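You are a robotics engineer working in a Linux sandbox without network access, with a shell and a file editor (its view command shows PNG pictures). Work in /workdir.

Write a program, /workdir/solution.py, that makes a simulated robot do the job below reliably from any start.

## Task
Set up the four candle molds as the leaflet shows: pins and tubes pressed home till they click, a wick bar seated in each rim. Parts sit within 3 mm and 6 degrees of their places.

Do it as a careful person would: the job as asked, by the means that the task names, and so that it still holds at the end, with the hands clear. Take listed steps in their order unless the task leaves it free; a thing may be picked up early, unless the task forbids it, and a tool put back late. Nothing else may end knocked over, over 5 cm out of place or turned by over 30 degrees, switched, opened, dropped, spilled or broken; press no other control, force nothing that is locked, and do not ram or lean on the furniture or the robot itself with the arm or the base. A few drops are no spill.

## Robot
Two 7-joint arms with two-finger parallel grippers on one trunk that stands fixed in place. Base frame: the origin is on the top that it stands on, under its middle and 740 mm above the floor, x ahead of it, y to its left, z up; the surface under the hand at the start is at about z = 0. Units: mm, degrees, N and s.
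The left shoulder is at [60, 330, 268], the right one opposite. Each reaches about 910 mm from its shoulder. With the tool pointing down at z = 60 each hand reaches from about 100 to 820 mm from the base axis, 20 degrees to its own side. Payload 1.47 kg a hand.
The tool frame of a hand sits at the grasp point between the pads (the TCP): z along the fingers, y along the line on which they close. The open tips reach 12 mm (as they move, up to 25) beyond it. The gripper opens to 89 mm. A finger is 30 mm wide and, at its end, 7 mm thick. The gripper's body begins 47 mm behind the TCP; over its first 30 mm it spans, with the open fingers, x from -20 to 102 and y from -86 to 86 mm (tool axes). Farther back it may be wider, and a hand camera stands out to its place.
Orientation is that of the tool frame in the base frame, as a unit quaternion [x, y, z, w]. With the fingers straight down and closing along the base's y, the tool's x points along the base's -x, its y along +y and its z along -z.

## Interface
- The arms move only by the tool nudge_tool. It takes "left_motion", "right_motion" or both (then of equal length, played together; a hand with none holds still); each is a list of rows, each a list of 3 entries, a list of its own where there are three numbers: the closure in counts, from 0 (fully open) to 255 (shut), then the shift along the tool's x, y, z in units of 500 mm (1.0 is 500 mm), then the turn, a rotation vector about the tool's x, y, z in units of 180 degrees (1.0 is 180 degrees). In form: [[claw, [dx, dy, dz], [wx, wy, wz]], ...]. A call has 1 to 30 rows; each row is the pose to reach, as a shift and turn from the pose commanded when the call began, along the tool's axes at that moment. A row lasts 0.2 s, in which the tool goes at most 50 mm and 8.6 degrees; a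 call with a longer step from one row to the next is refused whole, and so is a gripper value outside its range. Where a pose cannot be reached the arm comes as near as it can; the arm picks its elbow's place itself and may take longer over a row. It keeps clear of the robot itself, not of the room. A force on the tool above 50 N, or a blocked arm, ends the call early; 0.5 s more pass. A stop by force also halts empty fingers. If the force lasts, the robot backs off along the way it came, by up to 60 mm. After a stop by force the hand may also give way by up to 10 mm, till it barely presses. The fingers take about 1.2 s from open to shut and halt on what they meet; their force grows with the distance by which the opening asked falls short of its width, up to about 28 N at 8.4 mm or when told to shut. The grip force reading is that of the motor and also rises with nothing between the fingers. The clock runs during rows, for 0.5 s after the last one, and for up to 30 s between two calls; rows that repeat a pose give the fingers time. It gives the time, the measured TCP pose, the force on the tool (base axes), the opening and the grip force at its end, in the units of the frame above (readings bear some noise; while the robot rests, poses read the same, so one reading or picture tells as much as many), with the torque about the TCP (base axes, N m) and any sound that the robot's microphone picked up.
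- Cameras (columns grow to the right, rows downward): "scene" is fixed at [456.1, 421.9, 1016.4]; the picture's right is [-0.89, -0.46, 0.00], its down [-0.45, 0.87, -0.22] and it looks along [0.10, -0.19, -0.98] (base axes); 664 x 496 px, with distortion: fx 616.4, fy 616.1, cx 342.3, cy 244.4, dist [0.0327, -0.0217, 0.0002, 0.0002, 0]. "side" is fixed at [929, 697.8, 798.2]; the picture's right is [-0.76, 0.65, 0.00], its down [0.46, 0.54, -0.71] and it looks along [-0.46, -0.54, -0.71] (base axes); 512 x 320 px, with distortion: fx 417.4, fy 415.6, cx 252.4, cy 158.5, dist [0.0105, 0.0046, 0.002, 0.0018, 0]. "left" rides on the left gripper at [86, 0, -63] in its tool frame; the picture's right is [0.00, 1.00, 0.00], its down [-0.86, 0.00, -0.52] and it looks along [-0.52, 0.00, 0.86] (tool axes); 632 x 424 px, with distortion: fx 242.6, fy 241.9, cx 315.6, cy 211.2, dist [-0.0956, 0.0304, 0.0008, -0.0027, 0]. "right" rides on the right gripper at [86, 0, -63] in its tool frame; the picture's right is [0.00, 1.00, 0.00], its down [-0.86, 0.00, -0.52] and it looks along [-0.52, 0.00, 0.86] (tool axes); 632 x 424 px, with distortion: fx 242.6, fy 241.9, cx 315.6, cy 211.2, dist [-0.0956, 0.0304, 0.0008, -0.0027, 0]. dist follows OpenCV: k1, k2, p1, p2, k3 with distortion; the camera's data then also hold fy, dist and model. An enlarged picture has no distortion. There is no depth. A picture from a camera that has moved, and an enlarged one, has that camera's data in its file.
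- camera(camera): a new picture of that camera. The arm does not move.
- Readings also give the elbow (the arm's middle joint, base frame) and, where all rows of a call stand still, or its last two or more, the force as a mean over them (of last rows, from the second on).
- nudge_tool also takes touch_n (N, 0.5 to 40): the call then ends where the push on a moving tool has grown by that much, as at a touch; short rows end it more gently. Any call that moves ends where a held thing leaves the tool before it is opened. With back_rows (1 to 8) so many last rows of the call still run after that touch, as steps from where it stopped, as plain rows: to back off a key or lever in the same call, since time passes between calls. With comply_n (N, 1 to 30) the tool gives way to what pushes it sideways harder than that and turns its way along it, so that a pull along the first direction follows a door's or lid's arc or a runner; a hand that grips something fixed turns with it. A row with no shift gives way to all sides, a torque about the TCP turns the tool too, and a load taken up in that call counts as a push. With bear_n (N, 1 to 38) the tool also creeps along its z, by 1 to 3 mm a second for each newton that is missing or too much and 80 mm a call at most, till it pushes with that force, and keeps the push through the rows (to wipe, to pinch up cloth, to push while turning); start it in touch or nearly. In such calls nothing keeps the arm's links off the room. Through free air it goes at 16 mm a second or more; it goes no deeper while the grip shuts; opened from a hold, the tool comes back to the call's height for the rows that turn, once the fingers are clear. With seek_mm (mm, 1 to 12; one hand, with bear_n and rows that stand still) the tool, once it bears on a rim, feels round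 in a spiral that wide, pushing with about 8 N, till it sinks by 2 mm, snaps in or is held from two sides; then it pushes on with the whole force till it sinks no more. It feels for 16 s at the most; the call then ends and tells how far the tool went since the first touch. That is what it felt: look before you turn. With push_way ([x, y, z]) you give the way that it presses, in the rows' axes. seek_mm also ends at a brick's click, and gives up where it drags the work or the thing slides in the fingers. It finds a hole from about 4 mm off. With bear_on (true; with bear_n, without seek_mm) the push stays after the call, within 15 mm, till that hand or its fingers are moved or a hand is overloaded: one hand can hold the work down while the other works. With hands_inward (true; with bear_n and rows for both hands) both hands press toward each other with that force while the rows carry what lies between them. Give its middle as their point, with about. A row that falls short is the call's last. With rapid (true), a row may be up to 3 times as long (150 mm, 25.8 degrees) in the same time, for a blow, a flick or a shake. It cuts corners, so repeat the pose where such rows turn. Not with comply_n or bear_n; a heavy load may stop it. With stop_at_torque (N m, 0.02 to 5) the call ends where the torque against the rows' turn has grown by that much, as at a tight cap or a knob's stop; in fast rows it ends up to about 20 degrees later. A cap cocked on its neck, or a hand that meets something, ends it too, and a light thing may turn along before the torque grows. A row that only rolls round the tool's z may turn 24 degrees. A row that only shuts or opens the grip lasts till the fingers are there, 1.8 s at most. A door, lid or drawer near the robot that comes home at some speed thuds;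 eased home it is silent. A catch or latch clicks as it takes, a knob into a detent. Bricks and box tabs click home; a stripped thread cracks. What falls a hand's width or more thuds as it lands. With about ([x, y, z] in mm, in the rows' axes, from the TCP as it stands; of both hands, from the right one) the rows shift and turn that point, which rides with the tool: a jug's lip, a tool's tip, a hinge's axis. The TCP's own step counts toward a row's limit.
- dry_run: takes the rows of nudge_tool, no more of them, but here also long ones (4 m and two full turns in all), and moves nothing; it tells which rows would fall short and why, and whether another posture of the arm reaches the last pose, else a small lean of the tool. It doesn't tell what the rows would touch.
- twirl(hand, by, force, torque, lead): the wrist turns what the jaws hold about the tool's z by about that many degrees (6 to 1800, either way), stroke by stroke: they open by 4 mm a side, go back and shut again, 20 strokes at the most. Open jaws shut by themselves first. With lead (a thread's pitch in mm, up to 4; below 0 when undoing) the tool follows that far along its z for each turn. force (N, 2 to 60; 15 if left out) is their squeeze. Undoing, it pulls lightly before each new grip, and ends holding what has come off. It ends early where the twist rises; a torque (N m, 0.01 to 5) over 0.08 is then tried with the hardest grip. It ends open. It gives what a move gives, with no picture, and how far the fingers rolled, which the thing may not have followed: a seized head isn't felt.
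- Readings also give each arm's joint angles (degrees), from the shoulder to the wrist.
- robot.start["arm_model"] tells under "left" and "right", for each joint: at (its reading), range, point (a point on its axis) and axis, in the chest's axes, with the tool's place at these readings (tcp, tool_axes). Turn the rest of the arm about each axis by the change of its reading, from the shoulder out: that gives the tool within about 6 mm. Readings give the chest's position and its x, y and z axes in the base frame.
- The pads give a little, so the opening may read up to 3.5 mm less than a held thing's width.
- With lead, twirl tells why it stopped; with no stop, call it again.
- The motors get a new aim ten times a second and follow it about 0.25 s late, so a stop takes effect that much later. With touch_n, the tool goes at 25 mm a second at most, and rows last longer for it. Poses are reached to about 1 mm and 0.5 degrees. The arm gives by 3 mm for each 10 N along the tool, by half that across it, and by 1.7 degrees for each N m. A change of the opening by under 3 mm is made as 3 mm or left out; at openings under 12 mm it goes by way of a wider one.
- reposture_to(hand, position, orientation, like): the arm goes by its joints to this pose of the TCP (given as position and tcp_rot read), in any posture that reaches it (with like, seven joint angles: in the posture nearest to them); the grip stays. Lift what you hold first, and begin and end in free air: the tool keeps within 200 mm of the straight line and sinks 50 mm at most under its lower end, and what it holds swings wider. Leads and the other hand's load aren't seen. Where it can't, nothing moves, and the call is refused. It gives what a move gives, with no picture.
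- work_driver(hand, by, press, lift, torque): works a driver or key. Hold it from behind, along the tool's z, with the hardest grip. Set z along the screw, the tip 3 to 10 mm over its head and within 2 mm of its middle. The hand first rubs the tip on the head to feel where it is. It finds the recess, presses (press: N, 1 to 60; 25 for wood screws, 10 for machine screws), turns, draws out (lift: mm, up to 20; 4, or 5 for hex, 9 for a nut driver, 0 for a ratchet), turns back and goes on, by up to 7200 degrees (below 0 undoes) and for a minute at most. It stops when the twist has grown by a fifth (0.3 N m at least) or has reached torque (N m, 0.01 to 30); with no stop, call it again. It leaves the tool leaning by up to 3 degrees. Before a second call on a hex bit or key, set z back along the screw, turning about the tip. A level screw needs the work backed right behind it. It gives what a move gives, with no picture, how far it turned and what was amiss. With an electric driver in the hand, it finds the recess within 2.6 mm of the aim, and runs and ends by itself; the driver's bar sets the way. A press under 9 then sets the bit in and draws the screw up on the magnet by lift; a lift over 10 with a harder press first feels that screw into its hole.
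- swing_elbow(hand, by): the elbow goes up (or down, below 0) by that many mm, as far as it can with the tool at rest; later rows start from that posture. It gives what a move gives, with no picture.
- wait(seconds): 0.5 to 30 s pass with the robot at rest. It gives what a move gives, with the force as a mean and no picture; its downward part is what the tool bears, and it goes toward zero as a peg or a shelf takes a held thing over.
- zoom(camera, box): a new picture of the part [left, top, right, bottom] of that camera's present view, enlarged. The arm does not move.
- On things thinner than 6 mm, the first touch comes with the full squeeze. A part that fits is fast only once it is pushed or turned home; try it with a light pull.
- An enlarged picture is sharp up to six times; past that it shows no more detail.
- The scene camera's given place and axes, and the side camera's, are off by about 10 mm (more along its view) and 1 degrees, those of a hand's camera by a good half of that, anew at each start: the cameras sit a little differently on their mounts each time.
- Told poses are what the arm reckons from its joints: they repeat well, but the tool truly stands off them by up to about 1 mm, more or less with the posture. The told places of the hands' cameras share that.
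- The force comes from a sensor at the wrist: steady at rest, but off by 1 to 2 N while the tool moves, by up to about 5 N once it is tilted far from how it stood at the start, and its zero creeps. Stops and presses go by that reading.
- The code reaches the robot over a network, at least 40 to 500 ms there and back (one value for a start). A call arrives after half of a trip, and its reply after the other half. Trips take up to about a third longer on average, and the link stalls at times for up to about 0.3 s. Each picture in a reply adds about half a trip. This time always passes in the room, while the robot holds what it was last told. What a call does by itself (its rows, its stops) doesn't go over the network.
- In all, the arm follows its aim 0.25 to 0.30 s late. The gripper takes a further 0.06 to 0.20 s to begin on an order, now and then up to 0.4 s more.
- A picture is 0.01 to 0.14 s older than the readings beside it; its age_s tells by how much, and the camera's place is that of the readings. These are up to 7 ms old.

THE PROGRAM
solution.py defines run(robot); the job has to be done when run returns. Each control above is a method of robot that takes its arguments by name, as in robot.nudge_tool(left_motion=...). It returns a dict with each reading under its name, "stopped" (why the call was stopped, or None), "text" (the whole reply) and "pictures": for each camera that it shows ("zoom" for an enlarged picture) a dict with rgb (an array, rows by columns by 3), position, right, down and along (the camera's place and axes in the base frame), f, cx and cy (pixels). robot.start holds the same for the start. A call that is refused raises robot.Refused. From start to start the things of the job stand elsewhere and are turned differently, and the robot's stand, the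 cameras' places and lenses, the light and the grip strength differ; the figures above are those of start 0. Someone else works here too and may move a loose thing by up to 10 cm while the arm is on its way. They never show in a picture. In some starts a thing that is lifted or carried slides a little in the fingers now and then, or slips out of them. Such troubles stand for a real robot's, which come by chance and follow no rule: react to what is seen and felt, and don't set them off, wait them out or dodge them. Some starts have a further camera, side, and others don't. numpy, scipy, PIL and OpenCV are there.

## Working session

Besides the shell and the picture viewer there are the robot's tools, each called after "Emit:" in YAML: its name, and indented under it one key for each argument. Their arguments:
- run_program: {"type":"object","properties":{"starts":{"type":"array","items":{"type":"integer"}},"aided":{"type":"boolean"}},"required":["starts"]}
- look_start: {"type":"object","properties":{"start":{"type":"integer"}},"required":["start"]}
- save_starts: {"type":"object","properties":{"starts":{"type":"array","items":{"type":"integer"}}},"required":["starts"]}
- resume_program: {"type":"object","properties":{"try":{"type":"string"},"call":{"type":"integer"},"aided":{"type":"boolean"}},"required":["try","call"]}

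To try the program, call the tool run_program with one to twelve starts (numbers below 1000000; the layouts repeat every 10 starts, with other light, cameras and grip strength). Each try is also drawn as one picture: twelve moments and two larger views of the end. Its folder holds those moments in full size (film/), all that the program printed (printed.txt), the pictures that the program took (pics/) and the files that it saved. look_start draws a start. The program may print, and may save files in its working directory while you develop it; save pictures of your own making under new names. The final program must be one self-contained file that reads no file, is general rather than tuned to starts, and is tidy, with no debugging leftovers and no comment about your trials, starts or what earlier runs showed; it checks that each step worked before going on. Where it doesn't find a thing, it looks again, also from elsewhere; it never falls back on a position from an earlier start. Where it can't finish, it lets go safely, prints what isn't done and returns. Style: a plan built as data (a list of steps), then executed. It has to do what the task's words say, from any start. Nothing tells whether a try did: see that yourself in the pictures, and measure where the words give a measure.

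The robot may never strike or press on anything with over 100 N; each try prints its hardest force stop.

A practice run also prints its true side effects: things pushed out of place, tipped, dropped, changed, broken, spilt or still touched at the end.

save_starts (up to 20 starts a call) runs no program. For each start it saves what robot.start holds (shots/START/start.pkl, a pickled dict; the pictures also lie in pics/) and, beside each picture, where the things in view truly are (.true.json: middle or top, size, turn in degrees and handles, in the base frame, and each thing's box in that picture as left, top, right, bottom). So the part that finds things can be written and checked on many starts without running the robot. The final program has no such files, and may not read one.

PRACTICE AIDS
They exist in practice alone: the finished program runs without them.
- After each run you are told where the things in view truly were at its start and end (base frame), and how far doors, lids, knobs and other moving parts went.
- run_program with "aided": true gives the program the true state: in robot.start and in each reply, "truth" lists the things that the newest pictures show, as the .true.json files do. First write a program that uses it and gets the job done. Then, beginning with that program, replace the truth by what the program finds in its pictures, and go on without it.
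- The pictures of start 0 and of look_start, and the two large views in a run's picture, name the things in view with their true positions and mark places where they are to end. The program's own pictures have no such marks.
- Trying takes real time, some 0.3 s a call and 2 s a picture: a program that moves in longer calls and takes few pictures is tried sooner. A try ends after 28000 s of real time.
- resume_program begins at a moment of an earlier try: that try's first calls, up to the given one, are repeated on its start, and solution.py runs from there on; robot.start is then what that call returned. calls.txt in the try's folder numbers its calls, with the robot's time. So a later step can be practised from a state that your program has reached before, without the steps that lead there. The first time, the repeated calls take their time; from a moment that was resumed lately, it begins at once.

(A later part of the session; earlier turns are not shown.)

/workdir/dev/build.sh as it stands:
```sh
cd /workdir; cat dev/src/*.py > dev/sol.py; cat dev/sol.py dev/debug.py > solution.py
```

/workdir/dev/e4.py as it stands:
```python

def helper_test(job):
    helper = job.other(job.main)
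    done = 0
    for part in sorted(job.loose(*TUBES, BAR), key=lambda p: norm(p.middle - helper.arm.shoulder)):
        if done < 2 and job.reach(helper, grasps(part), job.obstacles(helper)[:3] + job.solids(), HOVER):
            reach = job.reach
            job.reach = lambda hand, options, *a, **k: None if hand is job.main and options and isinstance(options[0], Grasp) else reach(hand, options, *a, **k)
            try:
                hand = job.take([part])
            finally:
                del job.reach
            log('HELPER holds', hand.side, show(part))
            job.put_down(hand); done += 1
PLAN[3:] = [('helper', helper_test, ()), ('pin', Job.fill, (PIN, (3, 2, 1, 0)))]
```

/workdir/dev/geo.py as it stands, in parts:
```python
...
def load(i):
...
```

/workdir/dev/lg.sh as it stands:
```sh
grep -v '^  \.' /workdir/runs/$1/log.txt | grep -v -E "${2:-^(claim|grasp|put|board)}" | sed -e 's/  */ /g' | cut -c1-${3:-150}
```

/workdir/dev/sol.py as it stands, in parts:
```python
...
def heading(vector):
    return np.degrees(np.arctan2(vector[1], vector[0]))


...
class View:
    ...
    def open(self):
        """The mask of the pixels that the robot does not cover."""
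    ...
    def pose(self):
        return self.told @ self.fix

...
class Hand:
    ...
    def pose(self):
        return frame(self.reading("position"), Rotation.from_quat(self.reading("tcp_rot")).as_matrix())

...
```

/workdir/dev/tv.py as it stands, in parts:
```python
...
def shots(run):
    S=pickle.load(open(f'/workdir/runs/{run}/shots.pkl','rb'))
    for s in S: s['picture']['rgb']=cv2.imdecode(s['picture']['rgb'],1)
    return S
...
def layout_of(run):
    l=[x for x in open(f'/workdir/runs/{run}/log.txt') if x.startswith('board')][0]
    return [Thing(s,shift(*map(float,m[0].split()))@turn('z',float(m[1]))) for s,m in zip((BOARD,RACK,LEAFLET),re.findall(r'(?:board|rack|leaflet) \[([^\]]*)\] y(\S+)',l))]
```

```bash
cd /workdir; cat dev/src/*.py dev/e4.py dev/debug.py > solution.py
```

```text
(no output)
```

Emit:
run_program:
  starts: [58,56]
  aided: true

```text
start 58: the program ran to its end; ended at 355 s after 196 calls; force stops 0; side effects: none; picture: runs/030_start58/film.png
truly, at the start (base frame, mm): wick bar middle [639.0, -110.0, 15.0], turned 139.0 degrees; wick bar middle [414.0, -214.0, 12.0], turned 41.0 degrees; wick bar middle [692.0, -60.0, 15.0], turned 174.0 degrees; wick bar middle [509.0, 120.0, 15.0], turned -11.0 degrees; wick pin middle [427.0, -118.0, 66.0], turned 135.0 degrees; short mold tube middle [733.0, -506.0, 31.0], turned 156.0 degrees; wick pin middle [398.0, -90.0, 66.0], turned 135.0 degrees; tall mold tube middle [851.0, -427.0, 31.0], turned -167.0 degrees; wick pin middle [370.0, -61.0, 66.0], turned 135.0 degrees; tall mold tube middle [938.0, -335.0, 31.0], turned -129.0 degrees; wick pin middle [342.0, -33.0, 66.0], turned 135.0 degrees; short mold tube middle [742.0, -231.0, 31.0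], turned 96.0 degrees; candle mold leaflet middle [419.0, -472.0, 133.0], turned 140.0 degrees; work board middle [638.0, -211.0, 17.0], turned 135.0 degrees; mold rack middle [602.0, -246.0, 22.0], turned 135.0 degrees
truly, at the end (base frame, mm): wick bar middle [639.0, -110.0, 15.0], turned 139.0 degrees; wick bar middle [505.0, -49.0, 15.0], turned 39.0 degrees; wick bar middle [692.0, -60.0, 15.0], turned 174.0 degrees; wick bar middle [442.0, 36.0, 15.0], turned -21.0 degrees; wick pin middle [685.0, -329.0, 82.0], turned 135.0 degrees; short mold tube middle [733.0, -506.0, 31.0], turned 156.0 degrees; wick pin middle [398.0, -90.0, 66.0], turned 135.0 degrees; tall mold tube middle [851.0, -427.0, 31.0], turned -167.0 degrees; wick pin middle [370.0, -61.0, 66.0], turned 135.0 degrees; tall mold tube middle [938.0, -335.0, 31.0], turned -129.0 degrees; wick pin middle [342.0, -33.0, 66.0], turned 135.0 degrees; short mold tube middle [742.0, -231.0, 31.0], turned 96.0 degrees; candle mold leaflet middle [419.0, -472.0, 133.0], turned 140.0 degrees
All four molds are set up.

start 56: the program ran to its end; ended at 428 s after 245 calls; force stops 0; side effects: none; picture: runs/030_start56/film.png
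truly, at the start (base frame, mm): wick bar middle [249.0, 144.0, 15.0], turned 179.0 degrees; wick bar middle [152.0, 246.0, 9.0], turned 54.0 degrees; wick bar middle [572.0, 254.0, 15.0], turned -31.0 degrees; wick bar middle [500.0, 78.0, 15.0], turned 163.0 degrees; wick pin middle [335.0, 118.0, 66.0], turned -180.0 degrees; short mold tube middle [902.0, 149.0, 31.0], turned -145.0 degrees; wick pin middle [295.0, 118.0, 66.0], turned -180.0 degrees; tall mold tube middle [652.0, 308.0, 31.0], turned -136.0 degrees; wick pin middle [255.0, 118.0, 66.0], turned -180.0 degrees; tall mold tube middle [759.0, 334.0, 31.0], turned 153.0 degrees; wick pin middle [215.0, 118.0, 66.0], turned -180.0 degrees; short mold tube middle [798.0, 76.0, 31.0], turned -152.0 degrees; candle mold leaflet middle [493.0, -131.0, 133.0], turned 176.0 degrees; mold rack middle [550.0, 152.0, 22.0], turned -180.0 degrees; work board middle [550.0, 202.0, 17.0], turned -180.0 degrees
truly, at the end (base frame, mm): wick bar middle [428.0, 253.0, 15.0], turned -120.0 degrees; wick bar middle [490.0, 251.0, 15.0], turned 40.0 degrees; wick bar middle [572.0, 254.0, 15.0], turned -31.0 degrees; wick bar middle [500.0, 78.0, 15.0], turned 163.0 degrees; wick pin middle [667.0, 152.0, 82.0], turned -174.0 degrees; short mold tube middle [902.0, 149.0, 32.0], turned -145.0 degrees; wick pin middle [295.0, 118.0, 66.0], turned -180.0 degrees; tall mold tube middle [652.0, 308.0, 32.0], turned -136.0 degrees; wick pin middle [255.0, 118.0, 66.0], turned -180.0 degrees; tall mold tube middle [759.0, 335.0, 31.0], turned 153.0 degrees; wick pin middle [215.0, 118.0, 66.0], turned -180.0 degrees; short mold tube middle [798.0, 76.0, 31.0], turned -152.0 degrees
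All four molds are set up.
```

```bash
cd /workdir; sh dev/build.sh; for s in 58 56; do sh dev/lg.sh 030_start$s '^(board|claim|  bear|lowered|touch|grasp)' 130 | sed -n '4,24p'; done
```

```text
cornered []
=== STEP helper_test [] 0 call 53
locate wick bar [509.7 119.8 15.8] y-10.7 t2.1 T[509.0, 120.0, 15.0] y-11.0 t0 0.95 moved [0.4 0.4 2.1]
locate wick bar [509.4 119.5 15.6] y169.4 t0.6 T[509.0, 120.0, 15.0] y-11.0 t0 0.95 moved [-0.2 -0.3 -0.3]
locate wick bar [509.7 119.6 16. ] y169.3 t0.6 T[509.0, 120.0, 15.0] y-11.0 t0 0.95 moved [0.3 0.1 0.5]
HELPER holds left wick bar [509.7 119.9 70.9] y169.3 t0.6 T[509.0, 120.0, 15.0] y-11.0 t0
put [439.9 34.8 8. ] cost 0.5 [ 12. 16. 26. 125. -11. 41. 27.]
in hand [-2.5 1. 2.2 0. -1.5 -1.4] 0.83
down at -1.3
locate wick bar [441.5 35.5 15.4] y159.2 t0.2 T[442.0, 36.0, 15.0] y-21.0 t0 0.97 moved [1.9 1.2 1.7]
locate wick bar [ 414.2 -214.4 12.8] y40.9 t18.7 T[414.0, -214.0, 12.0] y41.0 t18 0.93 moved [0.1 0.9 0.9]
locate wick bar [ 414.2 -214.2 13.3] y40.9 t18.9 T[414.0, -214.0, 12.0] y41.0 t18 0.94 moved [0.1 0.2 0.4]
locate wick bar [ 414.8 -213.9 15. ] y41.2 t19.8 T[414.0, -214.0, 12.0] y41.0 t18 0.91 moved [0.6 0.3 1.7]
HELPER holds left wick bar [ 414.9 -214.3 69.9] y41.1 t19.8 T[414.0, -214.0, 12.0] y41.0 t18
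put [503.6 -50. 8. ] cost 0.8 [ 25. 32. 18. 99. -12. 51. 89.]
in hand [-3.3 0.9 3. 0. -1.3 -1.3] 0.71
down at -0.2
locate wick bar [504.7 -49.3 15.2] y39.5 t0.5 T[504.0, -49.0, 15.0] y39.0 t0 0.96 moved [0.7 1.1 0.3]
=== STEP fill ['wick pin', (3, 2, 1, 0)] 0 call 164
locate wick pin [ 426.8 -118.7 65.3] y56.6 t1.5 T[427.0, -118.0, 66.0] y135.0 t1 0.84 moved [ 0.3 0.4 -0. ]
fill wick pin 3 [ -11. 34. 15. 80. -10. 67. -129.]
cornered []
=== STEP helper_test [] 0 call 55
locate wick bar [248.7 144.4 14.7] y-0.9 t1.6 T[249.0, 144.0, 15.0] y179.0 t0 0.93 moved [-1.3 1.7 -0.7]
locate wick bar [248.7 142.8 14.4] y-0.7 t0.6 T[249.0, 144.0, 15.0] y179.0 t0 0.87 moved [ 0. -1.6 -0.3]
locate wick bar [248.7 143.1 14. ] y-1.0 t0.4 T[249.0, 144.0, 15.0] y179.0 t0 0.9 moved [ 0. 0.3 -0.3]
HELPER holds right wick bar [249.3 143.4 134.1] y-1.0 t0.4 T[249.0, 144.0, 15.0] y179.0 t0
put [430.4 251.6 7.5] cost 1.5 [ 53. 59. 26. 56. -45. 76. -68.]
in hand [-1.8 0.1 0.9 0. -0. 0. ] 0.9
down at -0.4
locate wick bar [429.4 253. 13.9] y60.6 t0.5 T[428.0, 253.0, 15.0] y-120.0 t0 0.93 moved [-1.2 1.2 -0.3]
153 reposture_to REFUSED it found no way there; nothing moved [ 44. 27. 39.9 120.6 -85.9 28.1 -82.1]
155 reposture_to REFUSED it found no way there; nothing moved [ 44. 27. 39.9 120.6 -85.9 28.1 -82.1]
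locate wick bar [152.1 247.1 8.2] y53.3 t6.7 T[152.0, 246.0, 9.0] y54.0 t7 0.94 moved [-0.4 1.4 -0.1]
locate wick bar [151.7 247. 8.4] y53.3 t6.2 T[152.0, 246.0, 9.0] y54.0 t7 0.95 moved [-0.4 -0.2 0.2]
locate wick bar [152. 247.2 8.3] y53.2 t6.4 T[152.0, 246.0, 9.0] y54.0 t7 0.95 moved [ 0.3 0.2 -0.1]
HELPER holds right wick bar [151.9 247.1 68.4] y53.2 t6.4 T[152.0, 246.0, 9.0] y54.0 t7
put [490.4 251.4 7.5] cost 2.3 [ 23. 49. 40. 90. -69. 33. -121.]
in hand [-0.7 0.1 0.2 0. -0. 0. ] 0.89
down at 0.2
locate wick bar [490.6 251.4 14.6] y39.7 t0.4 T[490.0, 251.0, 15.0] y40.0 t0 0.93 moved [-0.6 -0.5 -0.2]
=== STEP fill ['wick pin', (3, 2, 1, 0)] 0 call 210
```

Emit:
run_program:
  starts: [58,54,55,59,60,61,62,63,64,65,67,68]
  aided: true

```text
start 58: the program ran to its end; ended at 1122 s after 665 calls; force stops 0; side effects: none; picture: runs/031_start58/film.png
truly, at the start (base frame, mm): wick bar middle [639.0, -110.0, 15.0], turned 139.0 degrees; wick bar middle [414.0, -214.0, 12.0], turned 41.0 degrees; wick bar middle [692.0, -60.0, 15.0], turned 174.0 degrees; wick bar middle [509.0, 120.0, 15.0], turned -11.0 degrees; wick pin middle [427.0, -118.0, 66.0], turned 135.0 degrees; short mold tube middle [733.0, -506.0, 31.0], turned 156.0 degrees; wick pin middle [398.0, -90.0, 66.0], turned 135.0 degrees; tall mold tube middle [851.0, -427.0, 31.0], turned -167.0 degrees; wick pin middle [370.0, -61.0, 66.0], turned 135.0 degrees; tall mold tube middle [938.0, -335.0, 31.0], turned -129.0 degrees; wick pin middle [342.0, -33.0, 66.0], turned 135.0 degrees; short mold tube middle [742.0, -231.0, 31.0], turned 96.0 degrees; candle mold leaflet middle [419.0, -472.0, 133.0], turned 140.0 degrees; work board middle [638.0, -211.0, 17.0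], turned 135.0 degrees; mold rack middle [602.0, -246.0, 22.0], turned 135.0 degrees
truly, at the end (base frame, mm): wick bar middle [685.0, -330.0, 87.0], turned 135.0 degrees; wick bar middle [575.0, -219.0, 117.0], turned -45.0 degrees; wick bar middle [630.0, -274.0, 117.0], turned 135.0 degrees; wick bar middle [520.0, -164.0, 87.0], turned -45.0 degrees; wick pin middle [685.0, -329.0, 82.0], turned 135.0 degrees; short mold tube middle [685.0, -329.0, 54.0], turned -115.0 degrees; wick pin middle [630.0, -274.0, 82.0], turned 149.0 degrees; tall mold tube middle [630.0, -274.0, 69.0], turned -109.0 degrees; wick pin middle [575.0, -219.0, 82.0], turned 135.0 degrees; tall mold tube middle [575.0, -219.0, 69.0], turned -109.0 degrees; wick pin middle [520.0, -164.0, 82.0], turned 135.0 degrees; short mold tube middle [520.0, -164.0, 54.0], turned -7.0 degrees; candle mold leaflet middle [419.0, -472.0, 133.0], turned 140.0 degrees
All four molds are set up.

start 54: the program ran to its end; ended at 1277 s after 833 calls; force stops 0; side effects: none; picture: runs/031_start54/film.png
truly, at the start (base frame, mm): wick bar middle [538.0, -93.0, 12.0], turned 23.0 degrees; wick bar middle [325.0, -112.0, 15.0], turned 60.0 degrees; wick bar middle [578.0, -200.0, 15.0], turned 170.0 degrees; wick bar middle [180.0, -159.0, 15.0], turned -161.0 degrees; wick pin middle [320.0, -224.0, 66.0], turned 135.0 degrees; short mold tube middle [702.0, -414.0, 31.0], turned 50.0 degrees; wick pin middle [292.0, -196.0, 66.0], turned 135.0 degrees; tall mold tube middle [654.0, -306.0, 31.0], turned -158.0 degrees; wick pin middle [264.0, -167.0, 66.0], turned 135.0 degrees; tall mold tube middle [791.0, -337.0, 28.0], turned 144.0 degrees; wick pin middle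 [236.0, -139.0, 66.0], turned 135.0 degrees; short mold tube middle [727.0, -622.0, 31.0], turned 113.0 degrees; candle mold leaflet middle [294.0, -555.0, 133.0], turned 122.0 degrees; mold rack middle [496.0, -352.0, 22.0], turned 135.0 degrees; work board middle [532.0, -317.0, 17.0], turned 135.0 degrees
truly, at the end (base frame, mm): wick bar middle [524.0, -380.0, 117.0], turned -45.0 degrees; wick bar middle [468.0, -324.0, 117.0], turned 135.0 degrees; wick bar middle [579.0, -436.0, 87.0], turned 135.0 degrees; wick bar middle [413.0, -269.0, 87.0], turned 135.0 degrees; wick pin middle [579.0, -435.0, 82.0], turned 136.0 degrees; short mold tube middle [579.0, -435.0, 54.0], turned -11.0 degrees; wick pin middle [524.0, -380.0, 82.0], turned 135.0 degrees; tall mold tube middle [524.0, -380.0, 69.0], turned -131.0 degrees; wick pin middle [469.0, -325.0, 82.0], turned 134.0 degrees; tall mold tube middle [469.0, -325.0, 69.0], turned -67.0 degrees; wick pin middle [413.0, -270.0, 82.0], turned 134.0 degrees; short mold tube middle [413.0, -270.0, 54.0], turned -55.0 degrees; candle mold leaflet middle [293.0, -558.0, 133.0], turned 122.0 degrees
All four molds are set up.

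start 55: the program ran to its end; ended at 1304 s after 846 calls; force stops 0; side effects: none; picture: runs/031_start55/film.png
truly, at the start (base frame, mm): wick bar middle [605.0, -55.0, 15.0], turned -80.0 degrees; wick bar middle [283.0, -112.0, 15.0], turned -113.0 degrees; wick bar middle [591.0, -184.0, 15.0], turned 94.0 degrees; wick bar middle [451.0, 98.0, 9.0], turned 120.0 degrees; wick pin middle [427.0, -189.0, 66.0], turned 135.0 degrees; short mold tube middle [857.0, -451.0, 31.0], turned 155.0 degrees; wick pin middle [398.0, -160.0, 66.0], turned 135.0 degrees; tall mold tube middle [736.0, -551.0, 31.0], turned 179.0 degrees; wick pin middle [370.0, -132.0, 66.0], turned 135.0 degrees; tall mold tube middle [733.0, -229.0, 31.0], turned 78.0 degrees; wick pin middle [342.0, -104.0, 66.0], turned 135.0 degrees; short mold tube middle [915.0, -365.0, 31.0], turned -169.0 degrees; candle mold leaflet middle [377.0, -446.0, 133.0], turned 132.0 degrees; mold rack middle [602.0, -317.0, 22.0], turned 135.0 degrees; work board middle [638.0, -282.0, 17.0], turned 135.0 degrees
truly, at the end (base frame, mm): wick bar middle [630.0, -344.0, 117.0], turned -45.0 degrees; wick bar middle [574.0, -289.0, 117.0], turned -45.0 degrees; wick bar middle [685.0, -400.0, 87.0], turned 135.0 degrees; wick bar middle [519.0, -234.0, 87.0], turned 135.0 degrees; wick pin middle [685.0, -400.0, 82.0], turned 135.0 degrees; short mold tube middle [685.0, -400.0, 54.0], turned 45.0 degrees; wick pin middle [630.0, -344.0, 82.0], turned 135.0 degrees; tall mold tube middle [630.0, -344.0, 69.0], turned 0.0 degrees; wick pin middle [575.0, -289.0, 82.0], turned 135.0 degrees; tall mold tube middle [575.0, -289.0, 69.0], turned 13.0 degrees; wick pin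 middle [520.0, -234.0, 82.0], turned 135.0 degrees; short mold tube middle [520.0, -234.0, 54.0], turned -170.0 degrees; candle mold leaflet middle [380.0, -450.0, 133.0], turned 133.0 degrees
All four molds are set up.

start 59: the program ran to its end; ended at 1392 s after 717 calls; force stops 0; side effects: none; picture: runs/031_start59/film.png
truly, at the start (base frame, mm): wick bar middle [570.0, 94.0, 7.0], turned -37.0 degrees; wick bar middle [346.0, -1.0, 15.0], turned -42.0 degrees; wick bar middle [517.0, -322.0, 11.0], turned 105.0 degrees; wick bar middle [585.0, -16.0, 15.0], turned -68.0 degrees; wick pin middle [391.0, -82.0, 66.0], turned 135.0 degrees; short mold tube middle [722.0, -190.0, 31.0], turned 24.0 degrees; wick pin middle [363.0, -54.0, 66.0], turned 135.0 degrees; tall mold tube middle [604.0, -399.0, 30.0], turned -41.0 degrees; wick pin middle [334.0, -26.0, 66.0], turned 135.0 degrees; tall mold tube middle [837.0, -229.0, 31.0], turned 77.0 degrees; wick pin middle [306.0, 2.0, 66.0], turned 135.0 degrees; short mold tube middle [931.0, -398.0, 29.0], turned 61.0 degrees; mold rack middle [567.0, -211.0, 22.0], turned 135.0 degrees; work board middle [602.0, -175.0, 17.0], turned 135.0 degrees; candle mold leaflet middle [453.0, -483.0, 133.0], turned 133.0 degrees
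truly, at the end (base frame, mm): wick bar middle [570.0, 94.0, 7.0], turned -37.0 degrees; wick bar middle [347.0, -1.0, 15.0], turned -42.0 degrees; wick bar middle [517.0, -322.0, 11.0], turned 107.0 degrees; wick bar middle [586.0, -15.0, 15.0], turned -68.0 degrees; wick pin middle [650.0, -294.0, 82.0], turned 135.0 degrees; short mold tube middle [650.0, -294.0, 54.0], turned 7.0 degrees; wick pin middle [595.0, -238.0, 82.0], turned 136.0 degrees; tall mold tube middle [595.0, -238.0, 69.0], turned 167.0 degrees; wick pin middle [539.0, -183.0, 82.0], turned 144.0 degrees; tall mold tube middle [539.0, -183.0, 69.0], turned 92.0 degrees; wick pin middle [484.0, -128.0, 82.0], turned 133.0 degrees; short mold tube middle [945.0, -473.0, 24.0], turned 74.0 degrees; candle mold leaflet middle [453.0, -483.0, 133.0], turned 133.0 degrees
Stopped because the short tube is out of reach. Not done: press short tube 2 home; seat wick bar 1; seat wick bar 2; seat wick bar 3; seat wick bar 4; check the finished molds.

start 60: the program ran to its end; ended at 1095 s after 736 calls; force stops 0; side effects: none; picture: runs/031_start60/film.png
truly, at the start (base frame, mm): wick bar middle [351.0, 257.0, 15.0], turned 41.0 degrees; wick bar middle [247.0, 325.0, 15.0], turned 56.0 degrees; wick bar middle [410.0, 373.0, 9.0], turned -16.0 degrees; wick bar middle [283.0, 155.0, 15.0], turned -155.0 degrees; wick pin middle [335.0, 118.0, 66.0], turned -180.0 degrees; short mold tube middle [487.0, 287.0, 31.0], turned 106.0 degrees; wick pin middle [295.0, 118.0, 66.0], turned 180.0 degrees; tall mold tube middle [833.0, 58.0, 31.0], turned -90.0 degrees; wick pin middle [255.0, 118.0, 66.0], turned -180.0 degrees; tall mold tube middle [825.0, 187.0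, 31.0], turned 20.0 degrees; wick pin middle [215.0, 118.0, 66.0], turned 180.0 degrees; short mold tube middle [708.0, 258.0, 31.0], turned -167.0 degrees; candle mold leaflet middle [544.0, -103.0, 133.0], turned -174.0 degrees; mold rack middle [550.0, 152.0, 22.0], turned 180.0 degrees; work board middle [550.0, 202.0, 17.0], turned 180.0 degrees
truly, at the end (base frame, mm): wick bar middle [666.0, 153.0, 87.0], turned 0.0 degrees; wick bar middle [433.0, 152.0, 87.0], turned 0.0 degrees; wick bar middle [590.0, 152.0, 117.0], turned 180.0 degrees; wick bar middle [511.0, 152.0, 117.0], turned 180.0 degrees; wick pin middle [667.0, 152.0, 82.0], turned -173.0 degrees; short mold tube middle [667.0, 152.0, 54.0], turned 64.0 degrees; wick pin middle [589.0, 152.0, 82.0], turned -174.0 degrees; tall mold tube middle [589.0, 152.0, 69.0], turned -30.0 degrees; wick pin middle [511.0, 152.0, 82.0], turned -171.0 degrees; tall mold tube middle [511.0, 152.0, 69.0], turned 45.0 degrees; wick pin middle [433.0, 152.0, 82.0], turned 172.0 degrees; short mold tube middle [433.0, 152.0, 54.0], turned -85.0 degrees
All four molds are set up.

start 61: the program ran to its end; ended at 1230 s after 825 calls; force stops 0; side effects: none; picture: runs/031_start61/film.png
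truly, at the start (base frame, mm): wick bar middle [344.0, -186.0, 15.0], turned -153.0 degrees; wick bar middle [453.0, 100.0, 15.0], turned 9.0 degrees; wick bar middle [547.0, -23.0, 15.0], turned 112.0 degrees; wick bar middle [257.0, -26.0, 9.0], turned -114.0 degrees; wick pin middle [391.0, -153.0, 66.0], turned 135.0 degrees; short mold tube middle [789.0, -328.0, 31.0], turned 42.0 degrees; wick pin middle [363.0, -125.0, 66.0], turned 135.0 degrees; tall mold tube middle [711.0, -565.0, 31.0], turned -70.0 degrees; wick pin middle [335.0, -97.0, 66.0], turned 135.0 degrees; tall mold tube middle [646.0, -498.0, 31.0], turned 6.0 degrees; wick pin middle [306.0, -68.0, 66.0], turned 135.0 degrees; short mold tube middle [851.0, -378.0, 31.0], turned 135.0 degrees; candle mold leaflet middle [395.0, -515.0, 133.0], turned 133.0 degrees; work board middle [602.0, -246.0, 17.0], turned 135.0 degrees; mold rack middle [567.0, -282.0, 22.0], turned 135.0 degrees
truly, at the end (base frame, mm): wick bar middle [650.0, -365.0, 87.0], turned 135.0 degrees; wick bar middle [484.0, -199.0, 87.0], turned -44.0 degrees; wick bar middle [594.0, -309.0, 117.0], turned 135.0 degrees; wick bar middle [539.0, -254.0, 117.0], turned 135.0 degrees; wick pin middle [650.0, -364.0, 82.0], turned 135.0 degrees; short mold tube middle [650.0, -364.0, 54.0], turned 34.0 degrees; wick pin middle [594.0, -309.0, 82.0], turned 135.0 degrees; tall mold tube middle [594.0, -309.0, 69.0], turned -114.0 degrees; wick pin middle [539.0, -254.0, 82.0], turned 135.0 degrees; tall mold tube middle [539.0, -254.0, 69.0], turned -9.0 degrees; wick pin middle [484.0, -199.0, 82.0], turned 141.0 degrees; short mold tube middle [484.0, -199.0, 54.0], turned -21.0 degrees; candle mold leaflet middle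 [395.0, -515.0, 133.0], turned 133.0 degrees
All four molds are set up.

start 62: the program ran to its end; ended at 1379 s after 821 calls; force stops 0; side effects: none; picture: runs/031_start62/film.png
truly, at the start (base frame, mm): wick bar middle [520.0, -88.0, 14.0], turned -122.0 degrees; wick bar middle [315.0, 96.0, 9.0], turned 66.0 degrees; wick bar middle [544.0, -284.0, 15.0], turned 155.0 degrees; wick bar middle [330.0, -15.0, 15.0], turned -20.0 degrees; wick pin middle [285.0, -188.0, 66.0], turned 135.0 degrees; short mold tube middle [573.0, -495.0, 31.0], turned -42.0 degrees; wick pin middle [257.0, -160.0, 66.0], turned 135.0 degrees; tall mold tube middle [648.0, -419.0, 31.0], turned 35.0 degrees; wick pin middle [229.0, -132.0, 66.0], turned 135.0 degrees; tall mold tube middle [766.0, -371.0, 31.0], turned -110.0 degrees; wick pin middle [200.0, -104.0, 66.0], turned 135.0 degrees; short mold tube middle [864.0, -472.0, 28.0], turned -127.0 degrees; mold rack middle [461.0, -317.0, 22.0], turned 135.0 degrees; work board middle [496.0, -281.0, 17.0], turned 135.0 degrees; candle mold leaflet middle [277.0, -524.0, 133.0], turned 144.0 degrees
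truly, at the end (base frame, mm): wick bar middle [489.0, -344.0, 117.0], turned 135.0 degrees; wick bar middle [379.0, -234.0, 87.0], turned -45.0 degrees; wick bar middle [545.0, -400.0, 87.0], turned 136.0 degrees; wick bar middle [434.0, -289.0, 117.0], turned -45.0 degrees; wick pin middle [544.0, -400.0, 82.0], turned 138.0 degrees; short mold tube middle [544.0, -400.0, 54.0], turned -21.0 degrees; wick pin middle [489.0, -344.0, 82.0], turned 136.0 degrees; tall mold tube middle [489.0, -344.0, 69.0], turned -31.0 degrees; wick pin middle [434.0, -289.0, 82.0], turned 127.0 degrees; tall mold tube middle [434.0, -289.0, 69.0], turned -109.0 degrees; wick pin middle [378.0, -234.0, 82.0], turned 135.0 degrees; short mold tube middle [378.0, -234.0, 54.0], turned -176.0 degrees; candle mold leaflet middle [277.0, -524.0, 133.0], turned 144.0 degrees
All four molds are set up.

start 63: the program ran to its end; ended at 1025 s after 666 calls; force stops 0; side effects: none; picture: runs/031_start63/film.png
truly, at the start (base frame, mm): wick bar middle [433.0, -262.0, 15.0], turned 133.0 degrees; wick bar middle [385.0, -98.0, 15.0], turned 132.0 degrees; wick bar middle [344.0, -196.0, 15.0], turned 157.0 degrees; wick bar middle [641.0, -151.0, 15.0], turned -88.0 degrees; wick pin middle [391.0, -153.0, 66.0], turned 135.0 degrees; short mold tube middle [816.0, -424.0, 31.0], turned -35.0 degrees; wick pin middle [363.0, -125.0, 66.0], turned 135.0 degrees; tall mold tube middle [919.0, -318.0, 28.0], turned -70.0 degrees; wick pin middle [335.0, -97.0, 66.0], turned 135.0 degrees; tall mold tube middle [718.0, -551.0, 31.0], turned 178.0 degrees; wick pin middle [306.0, -68.0, 66.0], turned 135.0 degrees; short mold tube middle [832.0, -265.0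, 31.0], turned 149.0 degrees; candle mold leaflet middle [408.0, -528.0, 133.0], turned 146.0 degrees; work board middle [602.0, -246.0, 17.0], turned 135.0 degrees; mold rack middle [567.0, -282.0, 22.0], turned 135.0 degrees
truly, at the end (base frame, mm): wick bar middle [594.0, -309.0, 117.0], turned 135.0 degrees; wick bar middle [484.0, -199.0, 87.0], turned 135.0 degrees; wick bar middle [540.0, -254.0, 117.0], turned 135.0 degrees; wick bar middle [650.0, -364.0, 87.0], turned -45.0 degrees; wick pin middle [650.0, -364.0, 82.0], turned 135.0 degrees; short mold tube middle [650.0, -364.0, 54.0], turned -51.0 degrees; wick pin middle [595.0, -309.0, 82.0], turned 135.0 degrees; tall mold tube middle [595.0, -309.0, 69.0], turned -88.0 degrees; wick pin middle [539.0, -254.0, 82.0], turned 135.0 degrees; tall mold tube middle [539.0, -254.0, 69.0], turned -131.0 degrees; wick pin middle [484.0, -199.0, 82.0], turned 147.0 degrees; short mold tube middle [484.0, -199.0, 54.0], turned 54.0 degrees; candle mold leaflet middle [408.0, -528.0, 133.0], turned 146.0 degrees
All four molds are set up.

start 64: the program ran to its end; ended at 1361 s after 846 calls; force stops 0; side effects: none; picture: runs/031_start64/film.png
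truly, at the start (base frame, mm): wick bar middle [538.0, -93.0, 12.0], turned 23.0 degrees; wick bar middle [325.0, -112.0, 15.0], turned 60.0 degrees; wick bar middle [578.0, -200.0, 15.0], turned 170.0 degrees; wick bar middle [180.0, -159.0, 15.0], turned -161.0 degrees; wick pin middle [320.0, -224.0, 66.0], turned 135.0 degrees; short mold tube middle [702.0, -414.0, 31.0], turned 50.0 degrees; wick pin middle [292.0, -196.0, 66.0], turned 135.0 degrees; tall mold tube middle [654.0, -306.0, 31.0], turned -158.0 degrees; wick pin middle [264.0, -167.0, 66.0], turned 135.0 degrees; tall mold tube middle [791.0, -337.0, 28.0], turned 144.0 degrees; wick pin middle [236.0, -139.0, 66.0], turned 135.0 degrees; short mold tube middle [727.0, -622.0, 31.0], turned 113.0 degrees; candle mold leaflet middle [294.0, -555.0, 133.0], turned 122.0 degrees; mold rack middle [496.0, -352.0, 22.0], turned 135.0 degrees; work board middle [532.0, -317.0, 17.0], turned 135.0 degrees
truly, at the end (base frame, mm): wick bar middle [523.0, -380.0, 117.0], turned -45.0 degrees; wick bar middle [467.0, -324.0, 117.0], turned 135.0 degrees; wick bar middle [578.0, -434.0, 87.0], turned 135.0 degrees; wick bar middle [412.0, -269.0, 87.0], turned 135.0 degrees; wick pin middle [578.0, -435.0, 82.0], turned 136.0 degrees; short mold tube middle [578.0, -435.0, 54.0], turned 1.0 degrees; wick pin middle [523.0, -380.0, 82.0], turned 135.0 degrees; tall mold tube middle [523.0, -380.0, 69.0], turned -131.0 degrees; wick pin middle [467.0, -325.0, 82.0], turned 135.0 degrees; tall mold tube middle [467.0, -325.0, 69.0], turned -76.0 degrees; wick pin middle [412.0, -270.0, 82.0], turned 145.0 degrees; short mold tube middle [412.0, -270.0, 54.0], turned -112.0 degrees; candle mold leaflet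 middle [293.0, -558.0, 133.0], turned 122.0 degrees
All four molds are set up.

start 65: the program ran to its end; ended at 1211 s after 793 calls; force stops 0; side effects: none; picture: runs/031_start65/film.png
truly, at the start (base frame, mm): wick bar middle [605.0, -55.0, 15.0], turned -80.0 degrees; wick bar middle [283.0, -112.0, 15.0], turned -113.0 degrees; wick bar middle [591.0, -184.0, 15.0], turned 94.0 degrees; wick bar middle [451.0, 98.0, 9.0], turned 120.0 degrees; wick pin middle [427.0, -189.0, 66.0], turned 135.0 degrees; short mold tube middle [857.0, -451.0, 31.0], turned 155.0 degrees; wick pin middle [398.0, -160.0, 66.0], turned 135.0 degrees; tall mold tube middle [736.0, -551.0, 31.0], turned 179.0 degrees; wick pin middle [370.0, -132.0, 66.0], turned 135.0 degrees; tall mold tube middle [733.0, -229.0, 31.0], turned 78.0 degrees; wick pin middle [342.0, -104.0, 66.0], turned 135.0 degrees; short mold tube middle [915.0, -365.0, 31.0], turned -169.0 degrees; candle mold leaflet middle [377.0, -446.0, 133.0], turned 132.0 degrees; mold rack middle [602.0, -317.0, 22.0], turned 135.0 degrees; work board middle [638.0, -282.0, 17.0], turned 135.0 degrees
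truly, at the end (base frame, mm): wick bar middle [630.0, -344.0, 117.0], turned -45.0 degrees; wick bar middle [575.0, -289.0, 117.0], turned -45.0 degrees; wick bar middle [685.0, -400.0, 87.0], turned 135.0 degrees; wick bar middle [521.0, -234.0, 87.0], turned 135.0 degrees; wick pin middle [686.0, -400.0, 82.0], turned 135.0 degrees; short mold tube middle [686.0, -400.0, 54.0], turned -31.0 degrees; wick pin middle [631.0, -345.0, 82.0], turned 135.0 degrees; tall mold tube middle [631.0, -345.0, 69.0], turned -10.0 degrees; wick pin middle [576.0, -290.0, 82.0], turned 135.0 degrees; tall mold tube middle [576.0, -290.0, 69.0], turned -46.0 degrees; wick pin middle [520.0, -234.0, 82.0], turned 135.0 degrees; short mold tube middle [520.0, -234.0, 54.0], turned 167.0 degrees; candle mold leaflet middle [382.0, -454.0, 133.0], turned 133.0 degrees
All four molds are set up.

start 67: the program ran to its end; ended at 1370 s after 865 calls; force stops 0; side effects: none; picture: runs/031_start67/film.png
truly, at the start (base frame, mm): wick bar middle [418.0, -26.0, 15.0], turned -65.0 degrees; wick bar middle [423.0, -110.0, 15.0], turned -110.0 degrees; wick bar middle [346.0, -197.0, 15.0], turned 177.0 degrees; wick bar middle [639.0, -56.0, 12.0], turned 84.0 degrees; wick pin middle [391.0, -153.0, 66.0], turned 135.0 degrees; short mold tube middle [931.0, -372.0, 31.0], turned -38.0 degrees; wick pin middle [363.0, -125.0, 66.0], turned 135.0 degrees; tall mold tube middle [762.0, -575.0, 31.0], turned 112.0 degrees; wick pin middle [335.0, -97.0, 66.0], turned 135.0 degrees; tall mold tube middle [648.0, -232.0, 31.0], turned 13.0 degrees; wick pin middle [306.0, -68.0, 66.0], turned 135.0 degrees; short mold tube middle [836.0, -451.0, 31.0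], turned -158.0 degrees; candle mold leaflet middle [455.0, -492.0, 133.0], turned 133.0 degrees; mold rack middle [567.0, -281.0, 22.0], turned 135.0 degrees; work board middle [602.0, -246.0, 17.0], turned 135.0 degrees
truly, at the end (base frame, mm): wick bar middle [483.0, -198.0, 87.0], turned -45.0 degrees; wick bar middle [594.0, -309.0, 117.0], turned -45.0 degrees; wick bar middle [540.0, -253.0, 117.0], turned 135.0 degrees; wick bar middle [650.0, -365.0, 87.0], turned 135.0 degrees; wick pin middle [650.0, -364.0, 82.0], turned 134.0 degrees; short mold tube middle [650.0, -364.0, 54.0], turned -47.0 degrees; wick pin middle [595.0, -309.0, 82.0], turned 135.0 degrees; tall mold tube middle [595.0, -309.0, 69.0], turned -116.0 degrees; wick pin middle [539.0, -254.0, 82.0], turned 135.0 degrees; tall mold tube middle [539.0, -254.0, 69.0], turned 6.0 degrees; wick pin middle [484.0, -199.0, 82.0], turned 146.0 degrees; short mold tube middle [484.0, -199.0, 54.0], turned -109.0 degrees; candle mold leaflet middle [455.0, -492.0, 133.0], turned 133.0 degrees
All four molds are set up.

start 68: the program ran to its end; ended at 1158 s after 681 calls; force stops 0; side effects: none; picture: runs/031_start68/film.png
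truly, at the start (base frame, mm): wick bar middle [639.0, -110.0, 15.0], turned 139.0 degrees; wick bar middle [414.0, -214.0, 12.0], turned 41.0 degrees; wick bar middle [692.0, -60.0, 15.0], turned 174.0 degrees; wick bar middle [509.0, 120.0, 15.0], turned -11.0 degrees; wick pin middle [427.0, -118.0, 66.0], turned 135.0 degrees; short mold tube middle [733.0, -506.0, 31.0], turned 156.0 degrees; wick pin middle [398.0, -90.0, 66.0], turned 135.0 degrees; tall mold tube middle [851.0, -427.0, 31.0], turned -167.0 degrees; wick pin middle [370.0, -61.0, 66.0], turned 135.0 degrees; tall mold tube middle [938.0, -335.0, 31.0], turned -129.0 degrees; wick pin middle [342.0, -33.0, 66.0], turned 135.0 degrees; short mold tube middle [742.0, -231.0, 31.0], turned 96.0 degrees; candle mold leaflet middle [419.0, -472.0, 133.0], turned 140.0 degrees; mold rack middle [602.0, -246.0, 22.0], turned 135.0 degrees; work board middle [638.0, -211.0, 17.0], turned 135.0 degrees
truly, at the end (base frame, mm): wick bar middle [686.0, -329.0, 87.0], turned 135.0 degrees; wick bar middle [575.0, -218.0, 117.0], turned -45.0 degrees; wick bar middle [630.0, -274.0, 117.0], turned 135.0 degrees; wick bar middle [520.0, -163.0, 87.0], turned -45.0 degrees; wick pin middle [685.0, -329.0, 82.0], turned 135.0 degrees; short mold tube middle [685.0, -329.0, 54.0], turned -90.0 degrees; wick pin middle [630.0, -274.0, 82.0], turned 135.0 degrees; tall mold tube middle [630.0, -274.0, 69.0], turned -110.0 degrees; wick pin middle [575.0, -219.0, 82.0], turned 135.0 degrees; tall mold tube middle [575.0, -219.0, 69.0], turned -109.0 degrees; wick pin middle [520.0, -163.0, 82.0], turned 136.0 degrees; short mold tube middle [520.0, -163.0, 54.0], turned -47.0 degrees; candle mold leaflet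 middle [419.0, -472.0, 133.0], turned 140.0 degrees
All four molds are set up.
```

```bash
cd /workdir; for r in runs/031_*; do echo "$r: $(grep SETBACK $r/log.txt 2>/dev/null | cut -c13-60 | uniq -c | tr -s ' ' | tr '\n' ';')"; done; sh dev/lg.sh 031_start59 '^(board|  bear|lowered|touch|mold|tip|gripped|check)' 140 | grep -v -E "wick pin" | tail -62 | head -48
```

```text
runs/031_start54: 
runs/031_start55:  1 the short tube is not where it was;
runs/031_start58:  1 the part slipped out of the fingers;
runs/031_start59:  1 the tall tube is not where it was; 1 the part slipped out of the fingers; 1 the fingers did not get round the short tube; 9 the short tube is out of reach;
runs/031_start60:  1 the part slipped out of the fingers;
runs/031_start61: 
runs/031_start62:  2 the part slipped out of the fingers; 1 the short tube is not where it was;
runs/031_start63:  1 the short tube is not where it was;
runs/031_start64: 
runs/031_start65: 
runs/031_start67: 
runs/031_start68:  1 the fingers did not get round the wick bar;
put [489.9 -12.9 8. ] cost 1.7 [16. 44. 12. 80. 18. 85. 41.]
in hand [-1.5 0.1 0.9 0.3 0.5 -0.2] 0.81
down at 0.6
locate short tube [490.8 -12.9 39.1] y43.5 t0.2 T[490.0, -12.0, 38.0] y71.0 t180 0.73 moved [ 0.8 -0.9 0.5]
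grasp short tube [490.8 -12.9 39.1] y43.5 t0.2 T[490.0, -12.0, 38.0] y71.0 t180 cost 0 tilt 0 open 68 (43, 49) True [ 30. 18. 7. 109. -3. 53
locate short tube [489.7 -12.1 39.7] y-52.1 t0.2 T[490.0, -12.0, 38.0] y71.0 t180 0.79 moved [-1.1 0.8 0.6]
grasp short tube [489.7 -12.1 39.7] y-52.1 t0.2 T[490.0, -12.0, 38.0] y71.0 t180 cost 0 tilt 0 open 68 (43, 49) True [ 29. 18. 8. 110. -3. 5
fill short tube 0 [ 19. 0. 7. 116. -0. 64. 116.]
in hand [ 0.2 0.3 -0.1 -0. -0.4 -0. ] 0.77
fill short tube 3 [ 6. 24. -3. 84. 1. 72. 93.]
in hand [-0.4 -0.1 0.5 0. -0.4 0. ] 0.71
put [596. -97.7 8. ] cost 1.4 [ 23. 28. 1. 97. -2. 56. 105.]
in hand [ 0.4 -0.1 -0.7 0.4 -0.2 0. ] 0.7
down at 1.8
locate short tube [596.5 -97.5 39.8] y113.9 t179.7 T[596.0, -97.0, 38.0] y97.0 t180 0.82 moved [0.1 0.1 0.1]
grasp short tube [596.5 -97.5 39.8] y113.9 t179.7 T[596.0, -97.0, 38.0] y97.0 t180 cost 0.0 tilt 38 open 70 (43, 49) False [ 11. 70. 10. 30.
locate short tube [596.8 -97.9 39. ] y77.0 t0.2 T[596.0, -97.0, 38.0] y97.0 t180 0.72 moved [ 0.3 -0.4 -0.8]
grasp short tube [596.8 -97.9 39. ] y-103.0 t179.8 T[596.0, -97.0, 38.0] y97.0 t180 cost 0.0 tilt 38 open 70 (43, 49) False [ 11. 72. 10. 28
put [489.9 -12.9 8. ] cost 1.2 [ 46. 41. 12. 92. -52. 85. 141.]
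in hand [-0.3 0.2 0.5 0. 0.6 -0. ] 0.8
down at 0.7
locate short tube [489.6 -13.2 31.8] y-60.1 t89.4 T[489.0, -14.0, 31.0] y30.0 t90 0.79 moved [-0.6 -0.8 0.2]
grasp short tube [489.6 -13.2 31.8] y-60.1 t89.4 T[489.0, -14.0, 31.0] y30.0 t90 cost 1.5 tilt 27 open 70 (43, 49) False [ 9. 24. 19. 112. 2
locate short tube [490.1 -14.6 33.1] y120.1 t90.5 T[489.0, -14.0, 31.0] y30.0 t90 0.78 moved [ 0.6 -1.4 1.3]
grasp short tube [490.1 -14.6 33.1] y-59.9 t89.5 T[489.0, -14.0, 31.0] y30.0 t90 cost 1.8 tilt 28 open 70 (43, 49) False [ 10. 24. 19. 112. 
put [458.1 -23.5 8. ] cost 0.9 [ 50. 43. 13. 94. -56. 93. 147.]
in hand [ 0.4 0.2 2.2 -0.2 -2.7 -0.3] 0.73
down at 0.3
locate short tube [458. -22.8 39.7] y119.3 t0.2 T[458.0, -24.0, 38.0] y7.0 t0 0.9 moved [-0.1 0.2 1.4]
grasp short tube [458. -22.8 39.7] y119.3 t0.2 T[458.0, -24.0, 38.0] y7.0 t0 cost 0 tilt 0 open 68 (43, 49) True [ 17. 13. 22. 117. -7. 50. 
locate short tube [458.7 -23.1 40.1] y136.2 t0.1 T[458.0, -24.0, 38.0] y7.0 t0 0.76 moved [ 0.7 -0.3 0.4]
grasp short tube [458.7 -23.1 40.1] y136.2 t0.1 T[458.0, -24.0, 38.0] y7.0 t0 cost 0 tilt 0 open 68 (43, 49) True [ 16. 13. 22. 117. -7. 50.
fill short tube 0 [ 4. 0. 22. 116. -0. 64. -95.]
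in hand [-0.6 0.2 0.8 0.2 0.3 0. ] 0.79
fill short tube 3 [ -1. 23. 6. 85. -3. 72. -115.]
in hand [ 0.1 0.1 -0.1 -0.1 0.1 0. ] 0.83
FILLED short tube [ 650.2 -293.7 54. ] y119.8 t0.0 T[655.0, -303.0, 191.0] y7.0 t0
=== STEP fill ['short tube', (0, 3)] 0 call 692
grasp short tube [ 931.6 -397.9 28.6] y151.7 t79.0 T[931.0, -398.0, 29.0] y61.0 t103 cost 1.3 tilt 41 open 70 (43, 49) False [ 12. 73. -30. 
locate short tube [ 931. -398.6 29.1] y152.6 t78.0 T[931.0, -398.0, 29.0] y61.0 t103 0.63 moved [-0.6 -0.7 0.5]
grasp short tube [ 931. -398.6 29.1] y152.6 t78.0 T[931.0, -398.0, 29.0] y61.0 t103 cost 1.3 tilt 40 open 70 (43, 49) False [ 11. 73. -30. 4
!!! SETBACK the fingers did not get round the short tube
=== STEP fill ['short tube', (0, 3)] 1 call 706
claim short tube [ 944.5 -472.5 25. ] y-15.6 t89.1 T[945.0, -473.0, 24.0] y74.0 t90 0.58
!!! SETBACK the short tube is out of reach
=== STEP fill ['short tube', (0, 3)] 2 call 717
!!! SETBACK the short tube is out of reach
=== STEP fill ['short tube', (0, 3)] 3 call 717
```

```bash
cd /workdir/dev; cat > t32.py <<'E'
from tv import *
for run in sys.argv[1:]:
    S=pickle.load(open(f'/workdir/runs/{run}/shots.pkl','rb')); last=None; print(run, layout_of(run)[2].middle, round(heading(layout_of(run)[2].pose[:3,0]),1))
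    for s in S:
        t=[t for t in s['truth'] or [] if 'leaflet' in t['name']]
        if t:
            c=(t[0]['centre'],t[0]['yaw'])
            if c!=last: print('   call',s['n'],c,'prev seen at',prev if last else None)
            last=c; prev=s['n']
E
python3 t32.py 031_start54 031_start64 031_start55 031_start65
```

```text
031_start54 [ 289.4 -556.3    0. ] -58.3
   call 9 ([294.0, -555.0, 133.0], 122.0) prev seen at None
   call 490 ([293.0, -558.0, 133.0], 122.0) prev seen at 483
031_start64 [ 291.2 -556.5    0. ] -57.6
   call 9 ([294.0, -555.0, 133.0], 122.0) prev seen at None
   call 479 ([293.0, -558.0, 133.0], 122.0) prev seen at 472
031_start55 [ 373.5 -446.3    0. ] -48.1
   call 10 ([377.0, -446.0, 133.0], 132.0) prev seen at None
   call 136 ([380.0, -450.0, 133.0], 133.0) prev seen at 118
031_start65 [ 373.8 -448.5    0. ] -47.9
   call 10 ([377.0, -446.0, 133.0], 132.0) prev seen at None
   call 98 ([382.0, -454.0, 133.0], 133.0) prev seen at 79
```

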